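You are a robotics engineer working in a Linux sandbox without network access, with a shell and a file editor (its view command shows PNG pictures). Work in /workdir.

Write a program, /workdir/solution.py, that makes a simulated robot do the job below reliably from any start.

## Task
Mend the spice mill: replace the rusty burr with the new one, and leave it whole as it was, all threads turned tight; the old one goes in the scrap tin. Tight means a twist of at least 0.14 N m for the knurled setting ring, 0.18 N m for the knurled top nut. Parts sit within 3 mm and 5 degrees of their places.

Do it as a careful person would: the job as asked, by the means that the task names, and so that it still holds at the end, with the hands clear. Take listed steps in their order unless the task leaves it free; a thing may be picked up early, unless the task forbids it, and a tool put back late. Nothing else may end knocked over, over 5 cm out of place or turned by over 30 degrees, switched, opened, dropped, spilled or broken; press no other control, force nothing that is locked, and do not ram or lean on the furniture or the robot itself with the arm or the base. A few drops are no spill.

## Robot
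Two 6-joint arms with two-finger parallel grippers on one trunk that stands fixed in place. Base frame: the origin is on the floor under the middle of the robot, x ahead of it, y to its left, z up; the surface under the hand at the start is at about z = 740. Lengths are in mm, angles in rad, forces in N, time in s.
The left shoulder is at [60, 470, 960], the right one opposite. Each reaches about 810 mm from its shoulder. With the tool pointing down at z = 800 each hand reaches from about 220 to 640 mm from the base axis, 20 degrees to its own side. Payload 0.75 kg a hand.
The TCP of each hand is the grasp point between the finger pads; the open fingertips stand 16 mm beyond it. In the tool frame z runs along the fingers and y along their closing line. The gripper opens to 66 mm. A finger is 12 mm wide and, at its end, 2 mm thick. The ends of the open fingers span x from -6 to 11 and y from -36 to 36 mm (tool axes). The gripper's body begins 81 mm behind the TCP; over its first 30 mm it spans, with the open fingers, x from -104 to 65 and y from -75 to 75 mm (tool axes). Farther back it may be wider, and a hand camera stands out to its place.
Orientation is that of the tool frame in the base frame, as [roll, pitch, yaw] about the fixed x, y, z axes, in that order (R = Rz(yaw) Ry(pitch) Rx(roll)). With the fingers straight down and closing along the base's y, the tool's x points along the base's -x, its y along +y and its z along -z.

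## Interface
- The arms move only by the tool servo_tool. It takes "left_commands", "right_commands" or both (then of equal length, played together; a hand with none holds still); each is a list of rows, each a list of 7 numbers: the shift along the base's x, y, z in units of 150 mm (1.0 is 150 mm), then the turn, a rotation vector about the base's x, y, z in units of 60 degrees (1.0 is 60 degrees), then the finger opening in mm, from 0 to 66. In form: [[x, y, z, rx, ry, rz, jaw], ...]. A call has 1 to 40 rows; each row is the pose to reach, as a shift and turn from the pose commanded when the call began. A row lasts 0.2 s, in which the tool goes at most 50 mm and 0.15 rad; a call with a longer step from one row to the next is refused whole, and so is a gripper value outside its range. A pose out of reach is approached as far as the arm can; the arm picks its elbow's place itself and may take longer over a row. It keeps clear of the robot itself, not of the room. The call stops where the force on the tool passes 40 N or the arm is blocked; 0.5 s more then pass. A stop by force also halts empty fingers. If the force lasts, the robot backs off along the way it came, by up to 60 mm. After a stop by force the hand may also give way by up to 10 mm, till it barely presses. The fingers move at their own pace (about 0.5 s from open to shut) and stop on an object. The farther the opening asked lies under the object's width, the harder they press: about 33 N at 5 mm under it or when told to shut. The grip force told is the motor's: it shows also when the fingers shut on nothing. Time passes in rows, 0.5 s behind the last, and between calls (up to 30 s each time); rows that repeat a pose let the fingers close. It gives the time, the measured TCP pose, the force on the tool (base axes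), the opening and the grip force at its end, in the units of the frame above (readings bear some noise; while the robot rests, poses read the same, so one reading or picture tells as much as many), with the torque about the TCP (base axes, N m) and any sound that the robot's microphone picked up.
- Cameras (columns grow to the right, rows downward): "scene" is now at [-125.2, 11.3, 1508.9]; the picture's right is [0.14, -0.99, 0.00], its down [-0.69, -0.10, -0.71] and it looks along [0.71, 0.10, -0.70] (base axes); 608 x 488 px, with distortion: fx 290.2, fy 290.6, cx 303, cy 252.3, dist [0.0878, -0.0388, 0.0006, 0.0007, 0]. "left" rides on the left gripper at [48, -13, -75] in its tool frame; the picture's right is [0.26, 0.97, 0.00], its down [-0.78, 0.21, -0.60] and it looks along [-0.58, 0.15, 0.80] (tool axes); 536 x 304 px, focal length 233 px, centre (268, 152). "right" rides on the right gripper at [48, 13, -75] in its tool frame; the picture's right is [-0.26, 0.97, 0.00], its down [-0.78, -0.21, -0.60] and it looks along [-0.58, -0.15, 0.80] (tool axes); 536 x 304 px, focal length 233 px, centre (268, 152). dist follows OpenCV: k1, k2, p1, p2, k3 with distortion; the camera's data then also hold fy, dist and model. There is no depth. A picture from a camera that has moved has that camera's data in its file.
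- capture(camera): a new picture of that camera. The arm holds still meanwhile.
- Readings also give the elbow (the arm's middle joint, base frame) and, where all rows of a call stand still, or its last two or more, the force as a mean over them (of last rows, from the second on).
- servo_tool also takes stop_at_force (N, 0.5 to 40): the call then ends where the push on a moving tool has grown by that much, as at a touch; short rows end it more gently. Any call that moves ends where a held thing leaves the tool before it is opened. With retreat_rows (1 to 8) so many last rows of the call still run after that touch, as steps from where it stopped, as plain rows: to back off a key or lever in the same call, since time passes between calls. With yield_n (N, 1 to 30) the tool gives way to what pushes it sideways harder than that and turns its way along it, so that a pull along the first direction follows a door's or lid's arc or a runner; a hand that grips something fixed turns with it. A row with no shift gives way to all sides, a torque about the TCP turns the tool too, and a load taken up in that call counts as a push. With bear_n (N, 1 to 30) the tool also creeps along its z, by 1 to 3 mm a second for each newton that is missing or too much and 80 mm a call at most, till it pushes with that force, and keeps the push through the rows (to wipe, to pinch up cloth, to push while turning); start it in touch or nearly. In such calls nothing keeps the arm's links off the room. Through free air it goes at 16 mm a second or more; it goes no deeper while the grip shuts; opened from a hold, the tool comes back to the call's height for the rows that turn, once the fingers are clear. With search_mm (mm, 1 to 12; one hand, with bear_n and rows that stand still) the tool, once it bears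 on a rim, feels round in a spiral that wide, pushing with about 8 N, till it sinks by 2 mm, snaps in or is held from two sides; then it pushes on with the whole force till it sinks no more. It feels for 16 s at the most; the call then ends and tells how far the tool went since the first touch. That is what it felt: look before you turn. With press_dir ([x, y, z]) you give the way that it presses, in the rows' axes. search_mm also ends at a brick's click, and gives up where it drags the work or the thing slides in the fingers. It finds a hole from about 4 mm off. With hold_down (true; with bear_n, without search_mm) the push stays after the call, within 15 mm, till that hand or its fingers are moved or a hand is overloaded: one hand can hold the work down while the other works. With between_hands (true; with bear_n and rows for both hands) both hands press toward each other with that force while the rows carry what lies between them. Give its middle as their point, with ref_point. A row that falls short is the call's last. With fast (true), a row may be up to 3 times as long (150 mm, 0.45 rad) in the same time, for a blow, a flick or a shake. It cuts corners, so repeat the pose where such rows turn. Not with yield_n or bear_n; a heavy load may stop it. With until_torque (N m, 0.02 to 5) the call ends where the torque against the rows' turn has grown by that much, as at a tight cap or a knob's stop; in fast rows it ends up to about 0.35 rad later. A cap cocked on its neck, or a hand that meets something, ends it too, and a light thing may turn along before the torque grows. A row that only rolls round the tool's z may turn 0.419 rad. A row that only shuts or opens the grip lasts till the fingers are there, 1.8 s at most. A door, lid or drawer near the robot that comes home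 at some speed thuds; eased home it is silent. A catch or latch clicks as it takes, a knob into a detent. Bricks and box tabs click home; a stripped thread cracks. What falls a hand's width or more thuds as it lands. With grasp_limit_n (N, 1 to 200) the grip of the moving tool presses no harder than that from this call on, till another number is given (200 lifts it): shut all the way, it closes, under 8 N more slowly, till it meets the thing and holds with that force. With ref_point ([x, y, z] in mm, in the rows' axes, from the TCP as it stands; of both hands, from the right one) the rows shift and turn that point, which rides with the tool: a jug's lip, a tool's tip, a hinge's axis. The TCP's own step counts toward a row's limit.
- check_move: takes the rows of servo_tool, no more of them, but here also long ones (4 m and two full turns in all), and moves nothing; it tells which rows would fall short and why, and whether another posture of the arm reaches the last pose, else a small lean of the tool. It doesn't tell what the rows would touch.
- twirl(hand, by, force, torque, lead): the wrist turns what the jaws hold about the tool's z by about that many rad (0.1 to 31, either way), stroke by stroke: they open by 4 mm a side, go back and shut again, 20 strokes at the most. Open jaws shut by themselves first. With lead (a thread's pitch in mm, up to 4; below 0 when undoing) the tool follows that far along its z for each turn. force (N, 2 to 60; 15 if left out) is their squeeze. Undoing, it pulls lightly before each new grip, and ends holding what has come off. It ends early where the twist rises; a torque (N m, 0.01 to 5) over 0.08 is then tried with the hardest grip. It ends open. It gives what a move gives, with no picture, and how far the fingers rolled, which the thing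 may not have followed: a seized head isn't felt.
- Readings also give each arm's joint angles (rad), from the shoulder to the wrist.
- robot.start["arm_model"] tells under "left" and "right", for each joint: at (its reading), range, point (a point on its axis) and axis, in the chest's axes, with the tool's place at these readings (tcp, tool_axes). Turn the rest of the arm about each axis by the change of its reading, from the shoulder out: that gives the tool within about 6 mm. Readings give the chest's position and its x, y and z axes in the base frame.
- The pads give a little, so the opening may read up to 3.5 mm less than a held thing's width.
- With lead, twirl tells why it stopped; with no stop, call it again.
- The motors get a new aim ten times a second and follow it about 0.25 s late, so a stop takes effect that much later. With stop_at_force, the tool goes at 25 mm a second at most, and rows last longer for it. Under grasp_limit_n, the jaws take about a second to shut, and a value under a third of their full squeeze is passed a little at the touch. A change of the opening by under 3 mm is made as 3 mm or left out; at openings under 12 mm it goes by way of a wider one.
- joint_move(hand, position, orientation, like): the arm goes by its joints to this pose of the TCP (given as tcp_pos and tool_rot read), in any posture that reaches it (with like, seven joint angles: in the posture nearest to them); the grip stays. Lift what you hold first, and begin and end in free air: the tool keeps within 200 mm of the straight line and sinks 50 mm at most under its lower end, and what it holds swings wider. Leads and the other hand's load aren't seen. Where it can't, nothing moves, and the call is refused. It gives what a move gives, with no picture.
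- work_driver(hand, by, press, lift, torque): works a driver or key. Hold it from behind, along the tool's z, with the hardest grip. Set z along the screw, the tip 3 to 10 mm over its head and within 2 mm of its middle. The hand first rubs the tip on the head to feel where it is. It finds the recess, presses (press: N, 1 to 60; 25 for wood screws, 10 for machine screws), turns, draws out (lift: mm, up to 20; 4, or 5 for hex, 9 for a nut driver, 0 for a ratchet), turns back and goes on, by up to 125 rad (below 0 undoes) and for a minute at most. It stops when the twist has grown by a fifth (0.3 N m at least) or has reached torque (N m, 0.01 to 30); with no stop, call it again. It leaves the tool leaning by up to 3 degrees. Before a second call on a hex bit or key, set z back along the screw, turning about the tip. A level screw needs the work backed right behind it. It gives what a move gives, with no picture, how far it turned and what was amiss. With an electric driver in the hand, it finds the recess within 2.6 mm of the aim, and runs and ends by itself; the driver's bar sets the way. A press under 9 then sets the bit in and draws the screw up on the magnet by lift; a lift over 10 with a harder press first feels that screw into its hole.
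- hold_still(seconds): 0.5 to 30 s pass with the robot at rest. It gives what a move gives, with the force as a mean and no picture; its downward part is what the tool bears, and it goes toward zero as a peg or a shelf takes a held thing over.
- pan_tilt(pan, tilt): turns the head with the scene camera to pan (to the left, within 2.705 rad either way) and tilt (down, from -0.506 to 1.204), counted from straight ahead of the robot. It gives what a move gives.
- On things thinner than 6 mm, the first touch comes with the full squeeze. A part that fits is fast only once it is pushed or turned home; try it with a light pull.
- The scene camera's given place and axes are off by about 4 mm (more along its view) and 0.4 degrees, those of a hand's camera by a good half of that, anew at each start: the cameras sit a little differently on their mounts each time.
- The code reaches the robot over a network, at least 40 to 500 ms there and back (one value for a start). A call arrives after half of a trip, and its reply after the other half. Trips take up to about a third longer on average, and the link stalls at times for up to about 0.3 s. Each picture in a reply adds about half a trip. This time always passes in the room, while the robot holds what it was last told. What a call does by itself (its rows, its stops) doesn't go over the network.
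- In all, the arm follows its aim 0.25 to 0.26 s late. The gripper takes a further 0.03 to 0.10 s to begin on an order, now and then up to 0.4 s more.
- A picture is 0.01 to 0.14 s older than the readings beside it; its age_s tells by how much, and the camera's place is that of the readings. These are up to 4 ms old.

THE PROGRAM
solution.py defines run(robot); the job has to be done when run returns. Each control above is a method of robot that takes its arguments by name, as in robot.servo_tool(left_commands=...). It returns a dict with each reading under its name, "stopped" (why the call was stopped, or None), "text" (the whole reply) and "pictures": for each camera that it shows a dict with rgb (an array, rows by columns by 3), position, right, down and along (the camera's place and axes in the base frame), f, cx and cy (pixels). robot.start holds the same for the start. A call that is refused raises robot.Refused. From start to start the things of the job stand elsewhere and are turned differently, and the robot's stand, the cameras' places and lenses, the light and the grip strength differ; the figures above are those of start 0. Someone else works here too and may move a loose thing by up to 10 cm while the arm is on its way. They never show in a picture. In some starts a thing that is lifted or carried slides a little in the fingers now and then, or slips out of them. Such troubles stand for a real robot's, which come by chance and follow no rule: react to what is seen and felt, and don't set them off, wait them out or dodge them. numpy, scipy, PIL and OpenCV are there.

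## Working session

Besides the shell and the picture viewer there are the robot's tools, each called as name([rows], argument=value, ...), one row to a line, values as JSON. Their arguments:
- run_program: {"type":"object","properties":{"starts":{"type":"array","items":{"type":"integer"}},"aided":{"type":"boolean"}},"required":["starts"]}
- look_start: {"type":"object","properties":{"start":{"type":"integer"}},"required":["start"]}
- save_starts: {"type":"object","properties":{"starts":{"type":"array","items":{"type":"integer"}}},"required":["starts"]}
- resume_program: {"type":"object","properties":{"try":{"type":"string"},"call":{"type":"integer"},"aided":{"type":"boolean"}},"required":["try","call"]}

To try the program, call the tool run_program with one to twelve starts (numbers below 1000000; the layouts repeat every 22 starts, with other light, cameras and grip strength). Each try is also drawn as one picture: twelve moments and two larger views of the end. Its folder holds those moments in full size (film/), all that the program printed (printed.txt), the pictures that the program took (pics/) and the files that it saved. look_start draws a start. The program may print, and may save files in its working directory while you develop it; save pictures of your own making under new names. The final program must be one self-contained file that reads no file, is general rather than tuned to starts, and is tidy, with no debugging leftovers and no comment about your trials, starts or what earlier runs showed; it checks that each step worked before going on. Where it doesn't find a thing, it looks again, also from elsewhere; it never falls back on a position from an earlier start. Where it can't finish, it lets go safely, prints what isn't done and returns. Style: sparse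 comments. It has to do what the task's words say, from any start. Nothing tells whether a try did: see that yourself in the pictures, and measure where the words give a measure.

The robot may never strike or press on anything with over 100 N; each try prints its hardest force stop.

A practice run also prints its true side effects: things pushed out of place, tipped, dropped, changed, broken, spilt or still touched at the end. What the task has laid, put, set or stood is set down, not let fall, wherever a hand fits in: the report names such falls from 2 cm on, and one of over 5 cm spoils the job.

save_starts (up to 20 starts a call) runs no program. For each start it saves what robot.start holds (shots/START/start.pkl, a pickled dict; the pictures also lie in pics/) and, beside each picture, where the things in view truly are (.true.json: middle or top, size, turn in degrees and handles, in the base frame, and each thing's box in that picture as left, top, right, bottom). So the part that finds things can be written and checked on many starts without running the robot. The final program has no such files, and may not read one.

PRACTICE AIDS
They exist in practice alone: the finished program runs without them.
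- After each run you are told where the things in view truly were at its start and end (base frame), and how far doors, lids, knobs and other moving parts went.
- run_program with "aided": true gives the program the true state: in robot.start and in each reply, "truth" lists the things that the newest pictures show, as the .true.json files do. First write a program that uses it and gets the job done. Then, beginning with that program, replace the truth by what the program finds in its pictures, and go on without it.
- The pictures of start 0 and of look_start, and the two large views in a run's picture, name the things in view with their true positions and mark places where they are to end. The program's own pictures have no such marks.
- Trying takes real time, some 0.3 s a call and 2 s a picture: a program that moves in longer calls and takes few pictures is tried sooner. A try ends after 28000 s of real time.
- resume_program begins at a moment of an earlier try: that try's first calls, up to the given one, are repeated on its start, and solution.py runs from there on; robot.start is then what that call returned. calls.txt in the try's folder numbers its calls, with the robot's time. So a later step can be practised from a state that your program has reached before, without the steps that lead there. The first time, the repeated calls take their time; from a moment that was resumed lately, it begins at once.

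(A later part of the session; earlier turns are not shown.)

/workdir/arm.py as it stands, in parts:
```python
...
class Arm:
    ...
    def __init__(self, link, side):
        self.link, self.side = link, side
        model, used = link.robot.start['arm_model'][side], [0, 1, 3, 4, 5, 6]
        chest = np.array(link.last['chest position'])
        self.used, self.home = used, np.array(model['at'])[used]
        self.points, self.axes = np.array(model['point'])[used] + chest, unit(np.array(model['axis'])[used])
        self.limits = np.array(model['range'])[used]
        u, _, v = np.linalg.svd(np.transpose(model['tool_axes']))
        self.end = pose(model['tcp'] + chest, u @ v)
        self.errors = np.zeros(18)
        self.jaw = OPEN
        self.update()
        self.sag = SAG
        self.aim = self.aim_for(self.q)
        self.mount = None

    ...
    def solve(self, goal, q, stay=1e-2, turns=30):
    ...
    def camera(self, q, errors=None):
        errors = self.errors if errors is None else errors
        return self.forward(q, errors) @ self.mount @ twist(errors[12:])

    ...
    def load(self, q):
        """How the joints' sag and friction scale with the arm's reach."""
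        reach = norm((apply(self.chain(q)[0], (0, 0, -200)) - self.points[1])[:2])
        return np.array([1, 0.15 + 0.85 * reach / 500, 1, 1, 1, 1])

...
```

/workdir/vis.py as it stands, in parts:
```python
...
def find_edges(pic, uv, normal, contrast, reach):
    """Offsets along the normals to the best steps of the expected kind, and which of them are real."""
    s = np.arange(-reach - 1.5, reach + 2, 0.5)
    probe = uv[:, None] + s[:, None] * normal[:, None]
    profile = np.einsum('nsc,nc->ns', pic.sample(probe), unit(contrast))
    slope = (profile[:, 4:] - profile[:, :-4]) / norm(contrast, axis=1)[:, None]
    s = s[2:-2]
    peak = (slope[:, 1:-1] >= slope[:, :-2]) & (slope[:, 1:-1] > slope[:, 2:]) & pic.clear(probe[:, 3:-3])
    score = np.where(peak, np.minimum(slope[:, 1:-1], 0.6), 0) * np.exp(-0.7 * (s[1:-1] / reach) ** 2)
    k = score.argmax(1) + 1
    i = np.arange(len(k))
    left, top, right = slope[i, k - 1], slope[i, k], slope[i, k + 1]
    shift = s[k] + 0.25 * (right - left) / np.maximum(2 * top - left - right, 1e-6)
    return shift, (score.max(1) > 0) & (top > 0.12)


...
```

View /workdir/tmp/m1.png

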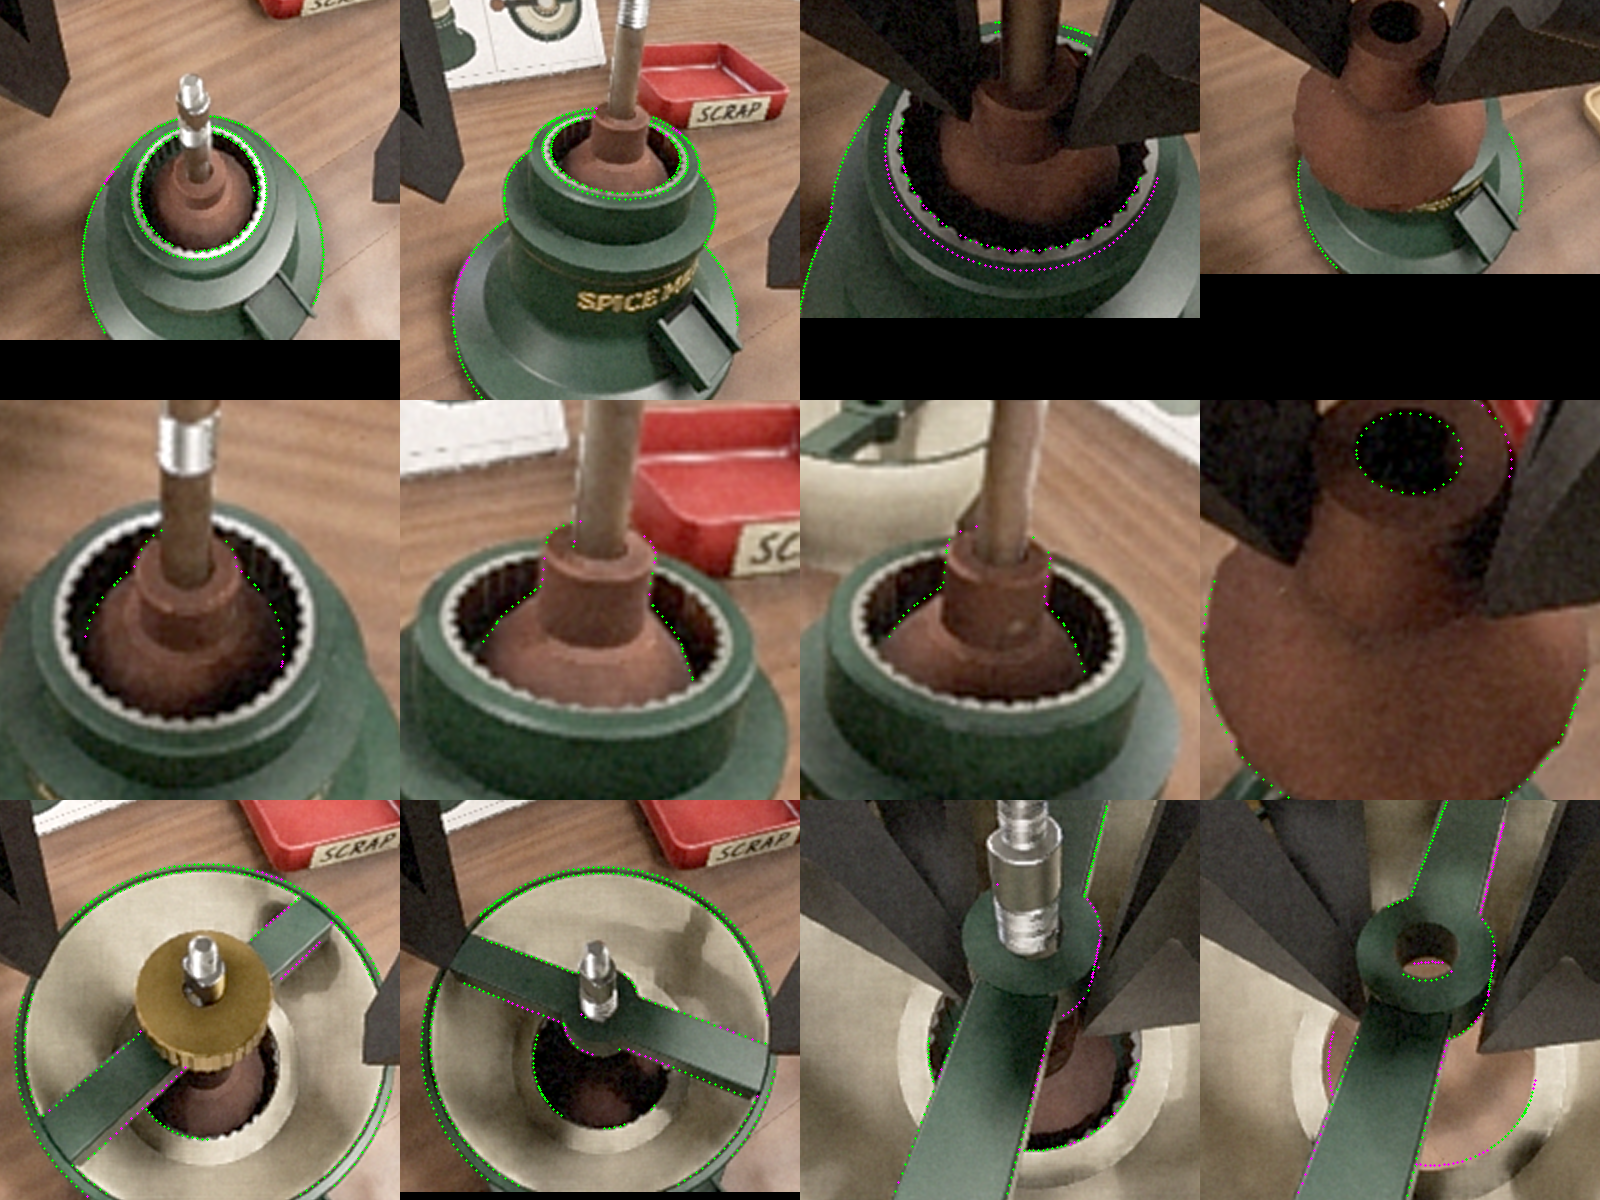

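View /workdir/tmp/m2.png

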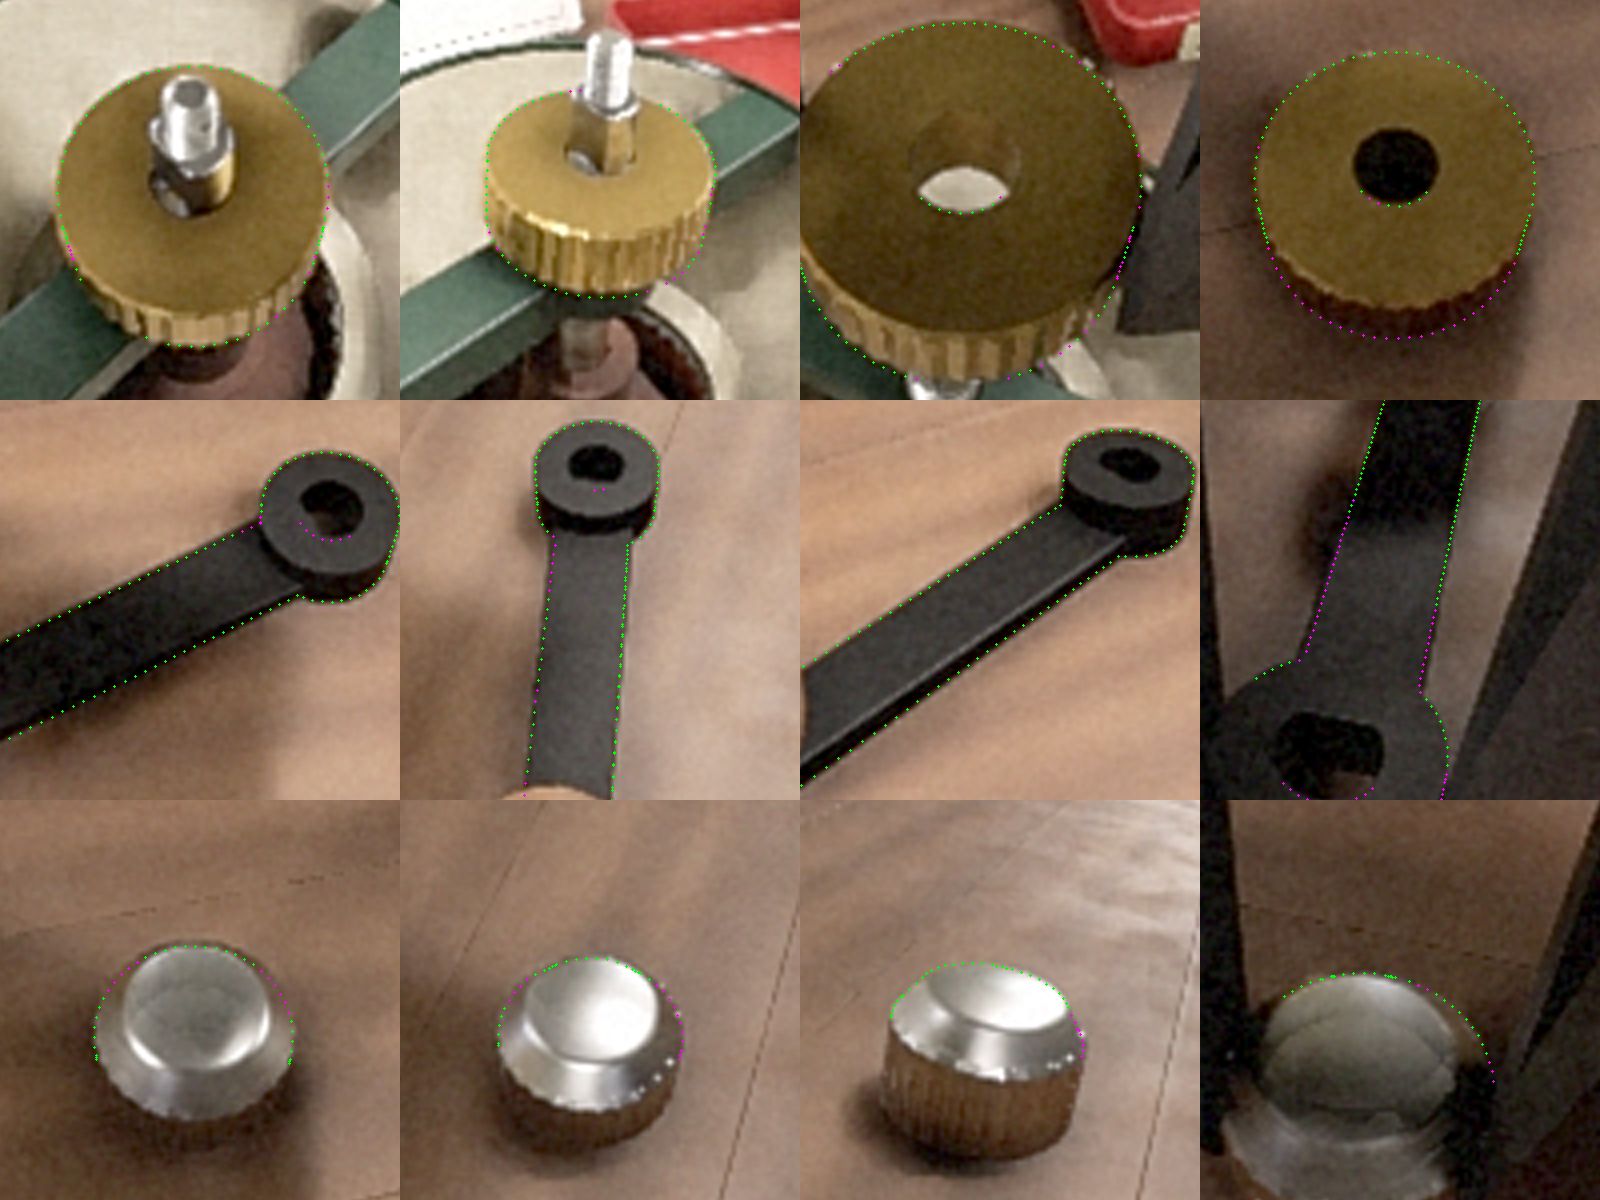

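```bash
cd /workdir && mkdir -p old src && cp vis.py arm.py lab2.py old/ && cat > src/geometry.py <<'E'
"""Mends the spice mill: the left arm strips and rebuilds it, the right arm brings and removes the burrs."""
from dataclasses import dataclass

import cv2
import numpy as np
from numpy.linalg import inv, norm

TABLE = 740


class Trouble(Exception):
    """A step did not work."""


class Slipped(Trouble):
    """The held thing left the fingers."""


def rot(v):
    return cv2.Rodrigues(np.asarray(v, float))[0]


def rotvec(R):
    s = np.array([R[2, 1] - R[1, 2], R[0, 2] - R[2, 0], R[1, 0] - R[0, 1]]) / 2
    angle = np.arctan2(norm(s), (np.trace(R) - 1) / 2)
    if angle > 3:
        return cv2.Rodrigues(R)[0].ravel()
    return s * (angle / norm(s) if angle > 1e-9 else 1)


def pose(p=(0, 0, 0), R=None):
    T = np.eye(4)
    T[:3, 3] = p
    if R is not None:
        T[:3, :3] = R
    return T


def framed(position, axes):
    u, _, v = np.linalg.svd(np.transpose(axes))
    return pose(position, u @ v)


def upright(x, y, z, yaw=0.0):
    return pose((x, y, z), rot((0, 0, yaw)))


def moved(T, dx=0.0, dy=0.0, dz=0.0):
    return pose(T[:3, 3] + (dx, dy, dz), T[:3, :3])


def turned(T, v, about):
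    return pose(about) @ pose(R=rot(v)) @ pose(-np.asarray(about)) @ T


def twist(v):
    return pose(v[:3], rot(v[3:]))


def untwist(T):
    return np.r_[T[:3, 3], rotvec(T[:3, :3])]


def gap(T, goal):
    return np.r_[goal[:3, 3] - T[:3, 3], rotvec(goal[:3, :3] @ T[:3, :3].T)]


def apply(T, X):
    return np.asarray(X) @ T[:3, :3].T + T[:3, 3]


def unit(v):
    return v / np.maximum(norm(v, axis=-1, keepdims=True), 1e-9)


def wrap(angle, period=2 * np.pi):
    return (angle + period / 2) % period - period / 2


def yaw_of(T):
    return np.arctan2(T[1, 0], T[0, 0])


def tilt_of(T):
    return np.arccos(np.clip(T[2, 2], -1, 1))


def jacobian(f, x, step=1e-4):
    base = f(x)
    return np.transpose([f(x + step * e) - base for e in np.eye(len(x))]) / step
E
cat > src/vision.py <<'E'
from geometry import *


def tone(rgb):
    """Log brightness and two log colour ratios, whose steps hardly depend on the light."""
    f = np.log(np.asarray(rgb, np.float32) + 20)
    return f @ np.float32([[.3, 2.5, 0], [.5, -2.5, 1.5], [.2, 0, -1.5]])


WOOD, GREEN, CREAM, BRASS, STEEL, BLACK, RUST, TAN, RED, UNKNOWN = range(10)
TONES = tone([(115, 78, 58), (36, 54, 43), (165, 155, 135), (130, 100, 40), (150, 148, 143),
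              (16, 15, 15), (68, 36, 28), (185, 155, 105), (160, 35, 32), (0, 0, 0)])


class Shape:
    """Turned profiles, as x offset and points (r, z, material from there on), and boxes."""

    def __init__(self, profiles=(), boxes=()):
        bands = [(*a[:2], *b[:2], x, a[2]) for x, points in profiles for a, b in zip(points, points[1:])]
        self.bands = np.array(bands, float).reshape(-1, 6)
        self.boxes = np.array(boxes, float).reshape(-1, 7)

    def cast(self, eye, rays):
        depths, materials = [], []
        with np.errstate(all='ignore'):
            r0, z0, r1, z1, x, m = self.bands.T[:, :, None]
            dr, dz, ox, oy = r1 - r0, z1 - z0, eye[0] - x, eye[1]
            u, v, w = rays.T
            k0, k1 = r0 * dz + dr * (eye[2] - z0), dr * w
            a = dz ** 2 * (u * u + v * v) - k1 ** 2
            b = dz ** 2 * (ox * u + oy * v) - k0 * k1
            c = dz ** 2 * (ox * ox + oy * oy) - k0 ** 2
            root = np.sqrt(np.where(dz == 0, 0, b * b - a * c))
            for t in ((-b - root) / a, (-b + root) / a):
                r, z = np.hypot(ox + t * u, oy + t * v) - r0, eye[2] + t * w - z0
                along, off = r * dr + z * dz, r * dz - z * dr
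                hit = (along >= 0) & (along <= dr ** 2 + dz ** 2) & (abs(off) < 1e-3) & (t > 0)
                depths.append(np.where(hit, t, np.inf))
                materials.append(m[:, 0])
            lo = (self.boxes[:, None, 0:6:2] - eye) / rays
            hi = (self.boxes[:, None, 1:6:2] - eye) / rays
            near, far = np.minimum(lo, hi).max(2), np.maximum(lo, hi).min(2)
            depths.append(np.where((near < far) & (near > 0), near, np.inf))
            materials.append(self.boxes[:, 6])
        depths = np.vstack(depths)
        return depths.min(0), np.concatenate(materials)[depths.argmin(0)].astype(int)

    def edges(self, eye, step):
        """Points and tangents of all creases, and of the silhouette as seen from eye."""
        points, tangents = [], []

        def line(a, b):
            n = int(norm(b - a) / step + 0.6)
            points.append(a + (np.arange(n)[:, None] + 0.5) / max(n, 1) * (b - a))
            tangents.append(np.tile(unit(b - a), (n, 1)))

        for r, z, x in sorted({(r, z, b[4]) for b in self.bands for r, z in (b[:2], b[2:4]) if r > 0}):
            t = np.linspace(0, 2 * np.pi, int(2 * np.pi * r / step) + 4, endpoint=False)
            points.append(np.c_[x + r * np.cos(t), r * np.sin(t), z + 0 * t])
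            tangents.append(np.c_[-np.sin(t), np.cos(t), 0 * t])
        for r0, z0, r1, z1, x, _ in self.bands[self.bands[:, 1] != self.bands[:, 3]]:
            c = (r0 + (r1 - r0) * (eye[2] - z0) / (z1 - z0)) / max(np.hypot(eye[0] - x, eye[1]), 1e-6)
            if abs(c) < 1:
                for t in np.arctan2(eye[1], eye[0] - x) + np.arccos(c) * np.array([-1, 1]):
                    line(*(np.array([x + r * np.cos(t), r * np.sin(t), z]) for r, z in ((r0, z0), (r1, z1))))
        for box in self.boxes:
            corners = np.array([(x, y, z) for x in box[0:2] for y in box[2:4] for z in box[4:6]])
            for i, bit in np.ndindex(8, 3):
                if not i >> bit & 1:
                    line(corners[i], corners[i | 1 << bit])
        return np.vstack(points), np.vstack(tangents)


def placed(model, T):
    """A model is a list of shapes with their poses."""
    return [(shape, T @ at) for shape, at in model]


class Picture:
    def __init__(self, data):
        self.rgb, self.f, self.centre = data['rgb'], data['f'], np.array([data['cx'], data['cy']])
        self.size = np.array(self.rgb.shape[1::-1])
        self.camera = framed(data['position'], [data['right'], data['down'], data['along']])
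        self.hidden = np.zeros(self.rgb.shape[:2], np.uint8)
        if 'dist' in data:
            lens, ideal = (np.array([[self.f, 0, data['cx']], [0, fy, data['cy']], [0, 0, 1]])
                           for fy in (data.get('fy', self.f), self.f))
            self.rgb = cv2.undistort(self.rgb, lens, np.array(data['dist']), None, ideal)
        self.tones = tone(cv2.GaussianBlur(self.rgb.astype(np.float32), (0, 0), 0.7))

    def project(self, X):
        return X[..., :2] / np.maximum(X[..., 2:], 1) * self.f + self.centre

    def rays(self, uv):
        return unit(np.c_[(uv - self.centre) / self.f, np.ones(len(uv))])

    def sample(self, uv):
        return cv2.remap(self.tones, np.float32(uv), None, cv2.INTER_LINEAR, borderMode=cv2.BORDER_REPLICATE)

    def clear(self, uv):
        ij = np.clip(np.round(uv), 0, self.size - 1).astype(int)
        return np.all((uv > 2) & (uv < self.size - 3), -1) & (self.hidden[ij[..., 1], ij[..., 0]] == 0)


def cast(things, rays, behind):
    depth, material = np.full(len(rays), np.inf), np.full(len(rays), behind)
    for shape, T in things:
        d, m = shape.cast(inv(T)[:3, 3], rays @ T[:3, :3])
        material = np.where(d < depth, m, material)
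        depth = np.minimum(d, depth)
    return depth, material


def outline(pic, model, T, others, behind, spacing=3, masked=True):
    """Visible points of the model (at T in the camera's frame) where two materials meet in the picture."""
    step = max(1.0, norm(apply(T, model[-1][1][:3, 3])) * spacing / pic.f)
    edges = [(at, *shape.edges(inv(T @ at)[:3, 3], step)) for shape, at in model]
    X = np.vstack([apply(at, points) for at, points, _ in edges])
    ahead = np.vstack([apply(at, points + 0.1 * tangents) for at, points, tangents in edges])
    uv = pic.project(apply(T, X))
    normal = unit(pic.project(apply(T, ahead)) - uv)[:, ::-1] * (1, -1)
    keep = (apply(T, X)[:, 2] > 20) & (pic.clear(uv) if masked else True)
    things = placed(model, T) + list(others)
    X, uv, normal = X[keep], uv[keep], normal[keep]
    (da, a), (db, b) = (cast(things, pic.rays(uv + side * normal), behind) for side in (-0.15, 0.15))
    keep = (a != b) & (a != UNKNOWN) & (b != UNKNOWN) & (np.minimum(da, db) > norm(apply(T, X), axis=1) - 5)
    X, uv, normal, a, b = X[keep], uv[keep], normal[keep], a[keep], b[keep]
    far_a, far_b = (cast(things, pic.rays(uv + side * normal), behind)[1] for side in (-1.5, 1.5))
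    keep = (a == far_a) & (b == far_b)
    return X[keep], uv[keep], normal[keep], TONES[b[keep]] - TONES[a[keep]]


def find_edges(pic, uv, normal, contrast, reach):
    """Offsets along the normals to the best steps of the expected kind, and which of them are real."""
    s = np.arange(-reach - 1.5, reach + 2, 0.5)
    probe = uv[:, None] + s[:, None] * normal[:, None]
    profile = np.einsum('nsc,nc->ns', pic.sample(probe), unit(contrast))
    slope = (profile[:, 4:] - profile[:, :-4]) / norm(contrast, axis=1)[:, None]
    s = s[2:-2]
    peak = (slope[:, 1:-1] >= slope[:, :-2]) & (slope[:, 1:-1] > slope[:, 2:]) & pic.clear(probe[:, 3:-3])
    score = np.where(peak, np.minimum(slope[:, 1:-1], 0.6), 0) * np.exp(-0.7 * (s[1:-1] / reach) ** 2)
    i, k = np.arange(len(uv)), score.argmax(1) + 1
    left, top, right = slope[i, k - 1], slope[i, k], slope[i, k + 1]
    shift = s[k] + 0.25 * (right - left) / np.maximum(2 * top - left - right, 1e-6)
    return shift, (score.max(1) > 0) & (top > 0.12)


def likeness(step, contrast):
    """How well steps of tone match the expected ones, from about -0.3 to 1."""
    size = norm(contrast, axis=-1)
    along = (step * contrast).sum(-1) / size ** 2
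    astray = norm(step - along[..., None] * contrast, axis=-1) / size
    return np.clip(2 * along - astray, -0.3, 1)


@dataclass
class Fit:
    pose: np.ndarray
    info: np.ndarray
    count: int
    share: float
    likeness: float


def refine(pic, model, T, spread, others=(), behind=WOOD, reaches=(6, 4, 3, 2)):
    """Fits the model's pose to the picture's edges; spread is the covariance of a twist of T."""
    x, prior = np.zeros(6), inv(spread)
    for reach in reaches:
        now = T @ twist(x)
        X, uv, normal, contrast = outline(pic, model, now, others, behind)
        if len(X) < 10:
            return None
        shift, real = find_edges(pic, uv, normal, contrast, reach)
        Y = apply(now, X)
        pull = np.c_[normal, -(normal * Y[:, :2]).sum(1) / Y[:, 2]] * pic.f / Y[:, 2:] @ now[:3, :3]
        J, step = np.c_[pull, np.cross(X, pull)], np.zeros(6)
        for scale in (reach, reach / 2, reach / 3, reach / 4):
            weight = real / (1 + ((shift - J @ step) / max(scale, 0.8)) ** 2) ** 2
            info = J.T @ (weight[:, None] * J)
            step = np.linalg.solve(info + prior, J.T @ (weight * shift) - prior @ x)
        x = untwist(twist(x) @ twist(step))
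    sides = pic.sample(uv[:, None] + ((J @ step)[:, None] + (-1.5, 1.5))[..., None] * normal[:, None])
    share = np.mean(real & (abs(shift - J @ step) < 1.2))
    return Fit(T @ twist(x), info, len(X), share, likeness(sides[:, 1] - sides[:, 0], contrast).mean())


def scan(pic, model, T, radius, yaws=(0,), others=(), behind=WOOD):
    """The best few poses of the model within radius of T, shifted and turned on the table (base frame)."""
    view = inv(pic.camera)
    distance = norm(T[:3, 3] - pic.camera[:3, 3])
    step, tile = 2.2 * distance / pic.f, min(0.4 * distance, 2 * radius)
    count = int(np.ceil(2 * radius / tile - 0.01))
    centres, inner = (np.arange(count) - (count - 1) / 2) * tile, np.arange(-tile / 2, tile / 2 + step / 2, step)
    shifts = np.array([(dx, dy, 0) for dx in inner for dy in inner])
    found = []
    for cx, cy, yaw in ((cx, cy, yaw) for cx in centres for cy in centres for yaw in yaws):
        centre = turned(moved(T, cx, cy), (0, 0, yaw), T[:3, 3] + (cx, cy, 0))
        X, _, normal, contrast = outline(pic, model, view @ centre, others, behind, masked=False)
        if len(X) < 10:
            continue
        some = np.linspace(0, len(X) - 1, min(len(X), 150)).astype(int)
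        uv = pic.project(apply(view, apply(centre, X[some]) + shifts[:, None]))
        scores = likeness(pic.sample(uv + 1.8 * normal[some]) - pic.sample(uv - 1.8 * normal[some]), contrast[some])
        clear = pic.clear(uv)
        scores = (scores * clear).sum(1) / (clear.sum(1) + 0.25 * len(some))
        found.append((scores.max(), moved(centre, *shifts[scores.argmax()])))
    return [T for _, T in sorted(found, key=lambda entry: -entry[0])[:3]]
E
cat > src/things.py <<'E'
from vision import *


def lathe(*points):
    return 0, points


def tray_shape(length, width, height, material):
    x, y = length / 2, width / 2
    walls = [(-x, x, -y, y, 0, 4), (-x, 3 - x, -y, y, 0, height), (x - 3, x, -y, y, 0, height),
             (-x, x, -y, 3 - y, 0, height), (-x, x, y - 3, y, 0, height)]
    return Shape(boxes=[(*wall, material) for wall in walls])


def burr_shape(face, side):
    return Shape([lathe((0, 0, side), (23, 0, side), (23, 3, face), (18.9, 12, face), (12.5, 20, face), (10.1, 20, side),
                        (10.1, 34, face), (5.4, 34, BLACK), (5.4, 0, BLACK))])


def ring_shape(side, bore):
    return Shape([lathe((5.4, 0, side), (17.7, 0, side), (17.7, 12, BRASS), (5.4, 12, bore), (5.4, 0, bore))])


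def nut_shape(side):
    return Shape([lathe((0, 0, side), (13, 0, side), (13, 11.9, STEEL), (10, 16.5, STEEL), (6.5, 18, STEEL),
                        (0, 18.5, STEEL))])


def crank_shape(material, low=0):
    knob = (-80, ((6, low + 4, UNKNOWN), (12, low + 12, UNKNOWN), (12, 31, UNKNOWN), (0, 34, UNKNOWN)))
    return Shape([lathe((0, 0, material), (10.8, 0, material), (10.8, 10.8, material), (6, 10.8, UNKNOWN),
                        (0, 10.8, UNKNOWN)), knob], [(-87, -8, -6.3, 6.3, low, 3.8, material)])


BODY = Shape([lathe((66, 0, GREEN), (66, 5.9, GREEN), (57, 12, GREEN), (43, 22, GREEN), (37, 36, GREEN), (37, 58, GREEN),
                    (42.2, 65, GREEN), (42.2, 68.3, GREEN), (32.2, 73, GREEN), (32.2, 87.2, GREEN), (31.2, 88.3, GREEN),
                    (27.5, 88.3, STEEL), (24.7, 88.3, BLACK), (24.7, 70, BLACK), (5, 70, UNKNOWN), (5, 161, UNKNOWN),
                    (3, 161, UNKNOWN), (3, 172, UNKNOWN), (0, 172, UNKNOWN))], [(-13, 13, -70, -36, 14, 34, UNKNOWN)])
HOPPER = Shape([lathe((33, 7, CREAM), (33, 0, CREAM), (37.7, 0, CREAM), (39.8, 16, CREAM), (46.3, 28, CREAM),
                      (50.5, 38, CREAM), (51.3, 53.2, GREEN), (52, 54.5, GREEN), (51, 56, GREEN), (49.5, 54.4, CREAM),
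                      (45, 36, CREAM), (33, 16, CREAM), (26.6, 9.6, CREAM), (26.6, 7, CREAM), (33, 7, CREAM)),
                lathe((0, 43, GREEN), (11.7, 43, GREEN), (11.7, 56, GREEN), (6, 56, UNKNOWN), (0, 56, UNKNOWN))],
               [(9, 49, -6.4, 6.4, 44, 55, GREEN), (-49, -9, -6.4, 6.4, 44, 55, GREEN)])
LOOSE_CRANK = crank_shape(UNKNOWN, low=-16)
E
cat > src/devkit.py <<'E'
import sys,glob,json,pickle,time
sys.path.insert(0,'/workdir/src')
from things import *
np.set_printoptions(precision=2,suppress=True,linewidth=180)
def show(rgb,ptsets=(),S=3,g=0.7):
    im=cv2.resize((255*(rgb[...,::-1]/255.)**g).astype(np.uint8),None,fx=S,fy=S,interpolation=cv2.INTER_CUBIC)
    cols=[(0,255,0),(255,0,255),(255,255,0),(0,0,255),(0,255,255),(255,128,0)]
    for i,P in enumerate(ptsets):
        for u in P:
            if np.all(np.abs(u)<5000): cv2.circle(im,(int((u[0]+.5)*S),int((u[1]+.5)*S)),1,cols[i%6],-1)
    return im
def crop(pic,ptsets,centre,half=100,S=4,g=0.7,flip=True):
    im=show(pic.rgb,ptsets,S,g); im=np.pad(im,((half*S,half*S),(half*S,half*S),(0,0)))
    c=(np.clip(centre,0,pic.size-1).astype(int)+half)*S
    im=im[c[1]-half*S:c[1]+half*S,c[0]-half*S:c[0]+half*S]
    return np.ascontiguousarray(im[::-1,::-1] if flip else im)
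def grid(ims,cols,out='/workdir/tmp/m.png'):
    ims=list(ims); h=max(i.shape[0] for i in ims); w=max(i.shape[1] for i in ims)
    ims=[np.pad(i,((0,h-i.shape[0]),(0,w-i.shape[1]),(0,0))) for i in ims]
    while len(ims)%cols: ims.append(ims[0]*0)
    cv2.imwrite(out,np.vstack([np.hstack(ims[i:i+cols]) for i in range(0,len(ims),cols)]))
def label(im,t):
    im=np.ascontiguousarray(im); cv2.putText(im,t,(4,14),0,0.5,(0,0,0),3); cv2.putText(im,t,(4,14),0,0.5,(0,255,255)); return im
def truth0(s):
    T={}
    for c in ['scene','left','right']:
        for th in json.load(open(f'/workdir/shots/{s%22}/pics/000_{c}.true.json'))['things']: T[th['name']]=th
    return T
E
cat > src/test_scene.py <<'E'
from devkit import *
I=np.eye(4); at=lambda z:pose((0,0,z))
MILL=[(BODY,I),(HOPPER,at(82)),(ring_shape(BRASS,UNKNOWN),at(138)),(crank_shape(BLACK),at(150)),(nut_shape(STEEL),at(161))]
models=dict(mill=(MILL,'spice mill body',(470,120),260,np.arange(8)*np.pi/4),tray=([(tray_shape(100,100,12,TAN),I)],'spare part tray',(440,-90),260,np.arange(4)*np.pi/8),tin=([(tray_shape(120,110,30,RED),I)],'scrap tin',(600,-150),260,np.arange(8)*np.pi/8))
for s in range(22):
    st=pickle.load(open(f'/workdir/shots/{s}/start.pkl','rb')); pic=Picture(st['pictures']['scene']); tr=truth0(s); out='%2d '%s
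    for n,(m,name,c,r,yaws) in models.items():
        t0=time.time(); fits=[refine(pic,m,inv(pic.camera)@T,np.diag([8,8,.1,.001,.001,.3])**2,reaches=(3,2,2)) for T in scan(pic,m,upright(*c,740),r,yaws)]
        f=max([f for f in fits if f],key=lambda f:f.likeness); W=pic.camera@f.pose; t=tr.get(name)
        e=W[:2,3]-(t.get('centre') or t['top'])[:2] if t else np.zeros(2)+np.nan
        out+='| %s %5.0f %5.0f yaw %4.0f n%3d sh %.2f lk %.2f %.1fs '%(n,*e,np.degrees(wrap(yaw_of(W)-np.radians(t['yaw'] if t else 0),dict(mill=2,tray=.5,tin=1)[n]*np.pi)),f.count,f.share,f.likeness,time.time()-t0)
    print(out)
E
cd src && python3 test_scene.py
```

```text
 0 | mill     3     5 yaw -172 n 82 sh 0.85 lk 0.63 1.8s | tray     5     1 yaw    0 n 66 sh 0.98 lk 0.93 0.4s | tin    23   -19 yaw   79 n 75 sh 0.39 lk 0.36 0.9s 
 1 | mill    -3     3 yaw   -2 n 92 sh 0.89 lk 0.74 1.3s | tray     3     3 yaw    0 n 49 sh 0.84 lk 0.81 0.3s | tin    28    23 yaw  -71 n 45 sh 0.31 lk 0.42 0.6s 
 2 | mill    10     2 yaw    0 n 97 sh 0.84 lk 0.63 1.4s | tray    14    -0 yaw    1 n 49 sh 0.92 lk 0.84 0.3s | tin    18     2 yaw    2 n 49 sh 0.55 lk 0.50 0.6s 
 3 | mill     6     0 yaw   -1 n 88 sh 0.82 lk 0.70 1.3s | tray    11    -1 yaw    0 n 49 sh 0.94 lk 0.91 0.3s | tin    15    -3 yaw   -3 n 56 sh 0.41 lk 0.29 0.6s 
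 4 | mill     7    -5 yaw   -1 n100 sh 0.89 lk 0.72 1.6s | tray    14    -9 yaw    0 n 58 sh 0.90 lk 0.90 0.3s | tin    34   -24 yaw  -22 n 60 sh 0.32 lk 0.27 0.7s 
 5 | mill    10    16 yaw   -0 n106 sh 0.97 lk 0.79 1.6s | tray    16    12 yaw   -0 n 46 sh 0.89 lk 0.87 0.3s | tin    41    18 yaw    2 n 50 sh 0.62 lk 0.50 0.7s 
 6 | mill     4    12 yaw   -1 n102 sh 0.90 lk 0.72 1.4s | tray    11     9 yaw    1 n 58 sh 0.86 lk 0.91 0.3s | tin    31   -13 yaw   69 n 41 sh 0.37 lk 0.33 0.6s 
 7 | mill    -1    10 yaw   -0 n100 sh 0.94 lk 0.75 1.5s | tray     6    11 yaw   -1 n 54 sh 0.87 lk 0.84 0.3s | tin    29     3 yaw  -87 n 47 sh 0.70 lk 0.55 0.6s 
 8 | mill    10     4 yaw   -9 n 97 sh 0.87 lk 0.64 1.4s | tray    15    -0 yaw    0 n 49 sh 0.94 lk 0.86 0.3s | tin    36   -25 yaw    6 n 60 sh 0.48 lk 0.41 0.6s 
 9 | mill     6    -4 yaw   -2 n 97 sh 0.96 lk 0.75 1.3s | tray    10    -9 yaw   -1 n 50 sh 0.88 lk 0.86 0.3s | tin     9   -10 yaw   -5 n 57 sh 0.46 lk 0.52 0.6s 
10 | mill    -2    -5 yaw   -1 n 92 sh 0.95 lk 0.81 1.5s | tray     4    -8 yaw    0 n 58 sh 0.86 lk 0.92 0.3s | tin   -19    -7 yaw   47 n 62 sh 0.34 lk 0.28 0.7s 
11 | mill    -3    -0 yaw   -0 n 95 sh 0.92 lk 0.71 1.4s | tray     4     2 yaw   -1 n 49 sh 0.80 lk 0.82 0.3s | tin     8     7 yaw  -89 n 69 sh 0.59 lk 0.56 0.6s 
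12 | mill    -6    -0 yaw   -1 n 92 sh 0.95 lk 0.81 1.2s | tray    -0    -3 yaw    0 n 58 sh 0.84 lk 0.91 0.2s | tin     9   -23 yaw   76 n 59 sh 0.42 lk 0.37 0.5s 
13 | mill     5     0 yaw    0 n 96 sh 0.96 lk 0.80 1.5s | tray    12    -1 yaw    0 n 55 sh 0.91 lk 0.92 0.3s | tin     5     0 yaw  -13 n 72 sh 0.50 lk 0.53 0.7s 
14 | mill    -8    -5 yaw   -1 n105 sh 0.95 lk 0.72 1.7s | tray    -2    -9 yaw   -0 n 72 sh 0.92 lk 0.90 0.4s | tin    23    21 yaw  -64 n 75 sh 0.29 lk 0.41 0.8s 
15 | mill     7     8 yaw    1 n 80 sh 0.89 lk 0.64 1.3s | tray    11     4 yaw   -1 n 58 sh 0.78 lk 0.86 0.3s | tin    21     3 yaw   82 n 61 sh 0.41 lk 0.18 0.6s 
16 | mill    -4     5 yaw    0 n 90 sh 0.93 lk 0.77 1.3s | tray     2     5 yaw    1 n 40 sh 0.85 lk 0.83 0.2s | tin     3    -1 yaw    0 n 40 sh 0.45 lk 0.58 0.5s 
17 | mill     2    -3 yaw   -1 n 96 sh 0.92 lk 0.74 1.3s | tray     6    -4 yaw    0 n 49 sh 0.90 lk 0.91 0.3s | tin    19   -13 yaw  -11 n 43 sh 0.56 lk 0.56 0.6s 
18 | mill    -5     9 yaw    0 n106 sh 0.96 lk 0.77 1.4s | tray     3     8 yaw   -0 n 54 sh 0.83 lk 0.91 0.3s | tin    -3    17 yaw    9 n 45 sh 0.42 lk 0.36 0.6s 
19 | mill     4     7 yaw   -1 n 92 sh 0.95 lk 0.74 1.3s | tray     9     5 yaw    0 n 40 sh 0.88 lk 0.89 0.3s | tin    32    19 yaw  -78 n 64 sh 0.39 lk 0.35 0.6s 
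20 | mill     6    -1 yaw   -1 n104 sh 0.93 lk 0.73 1.6s | tray    12    -4 yaw   -1 n 45 sh 0.82 lk 0.79 0.3s | tin    27     5 yaw    6 n 69 sh 0.51 lk 0.60 0.7s 
21 | mill    -2     6 yaw  112 n 57 sh 0.75 lk 0.62 1.2s | tray     2     6 yaw    1 n 58 sh 0.90 lk 0.83 0.2s | tin    20   -16 yaw   75 n 61 sh 0.43 lk 0.32 0.5s 
```

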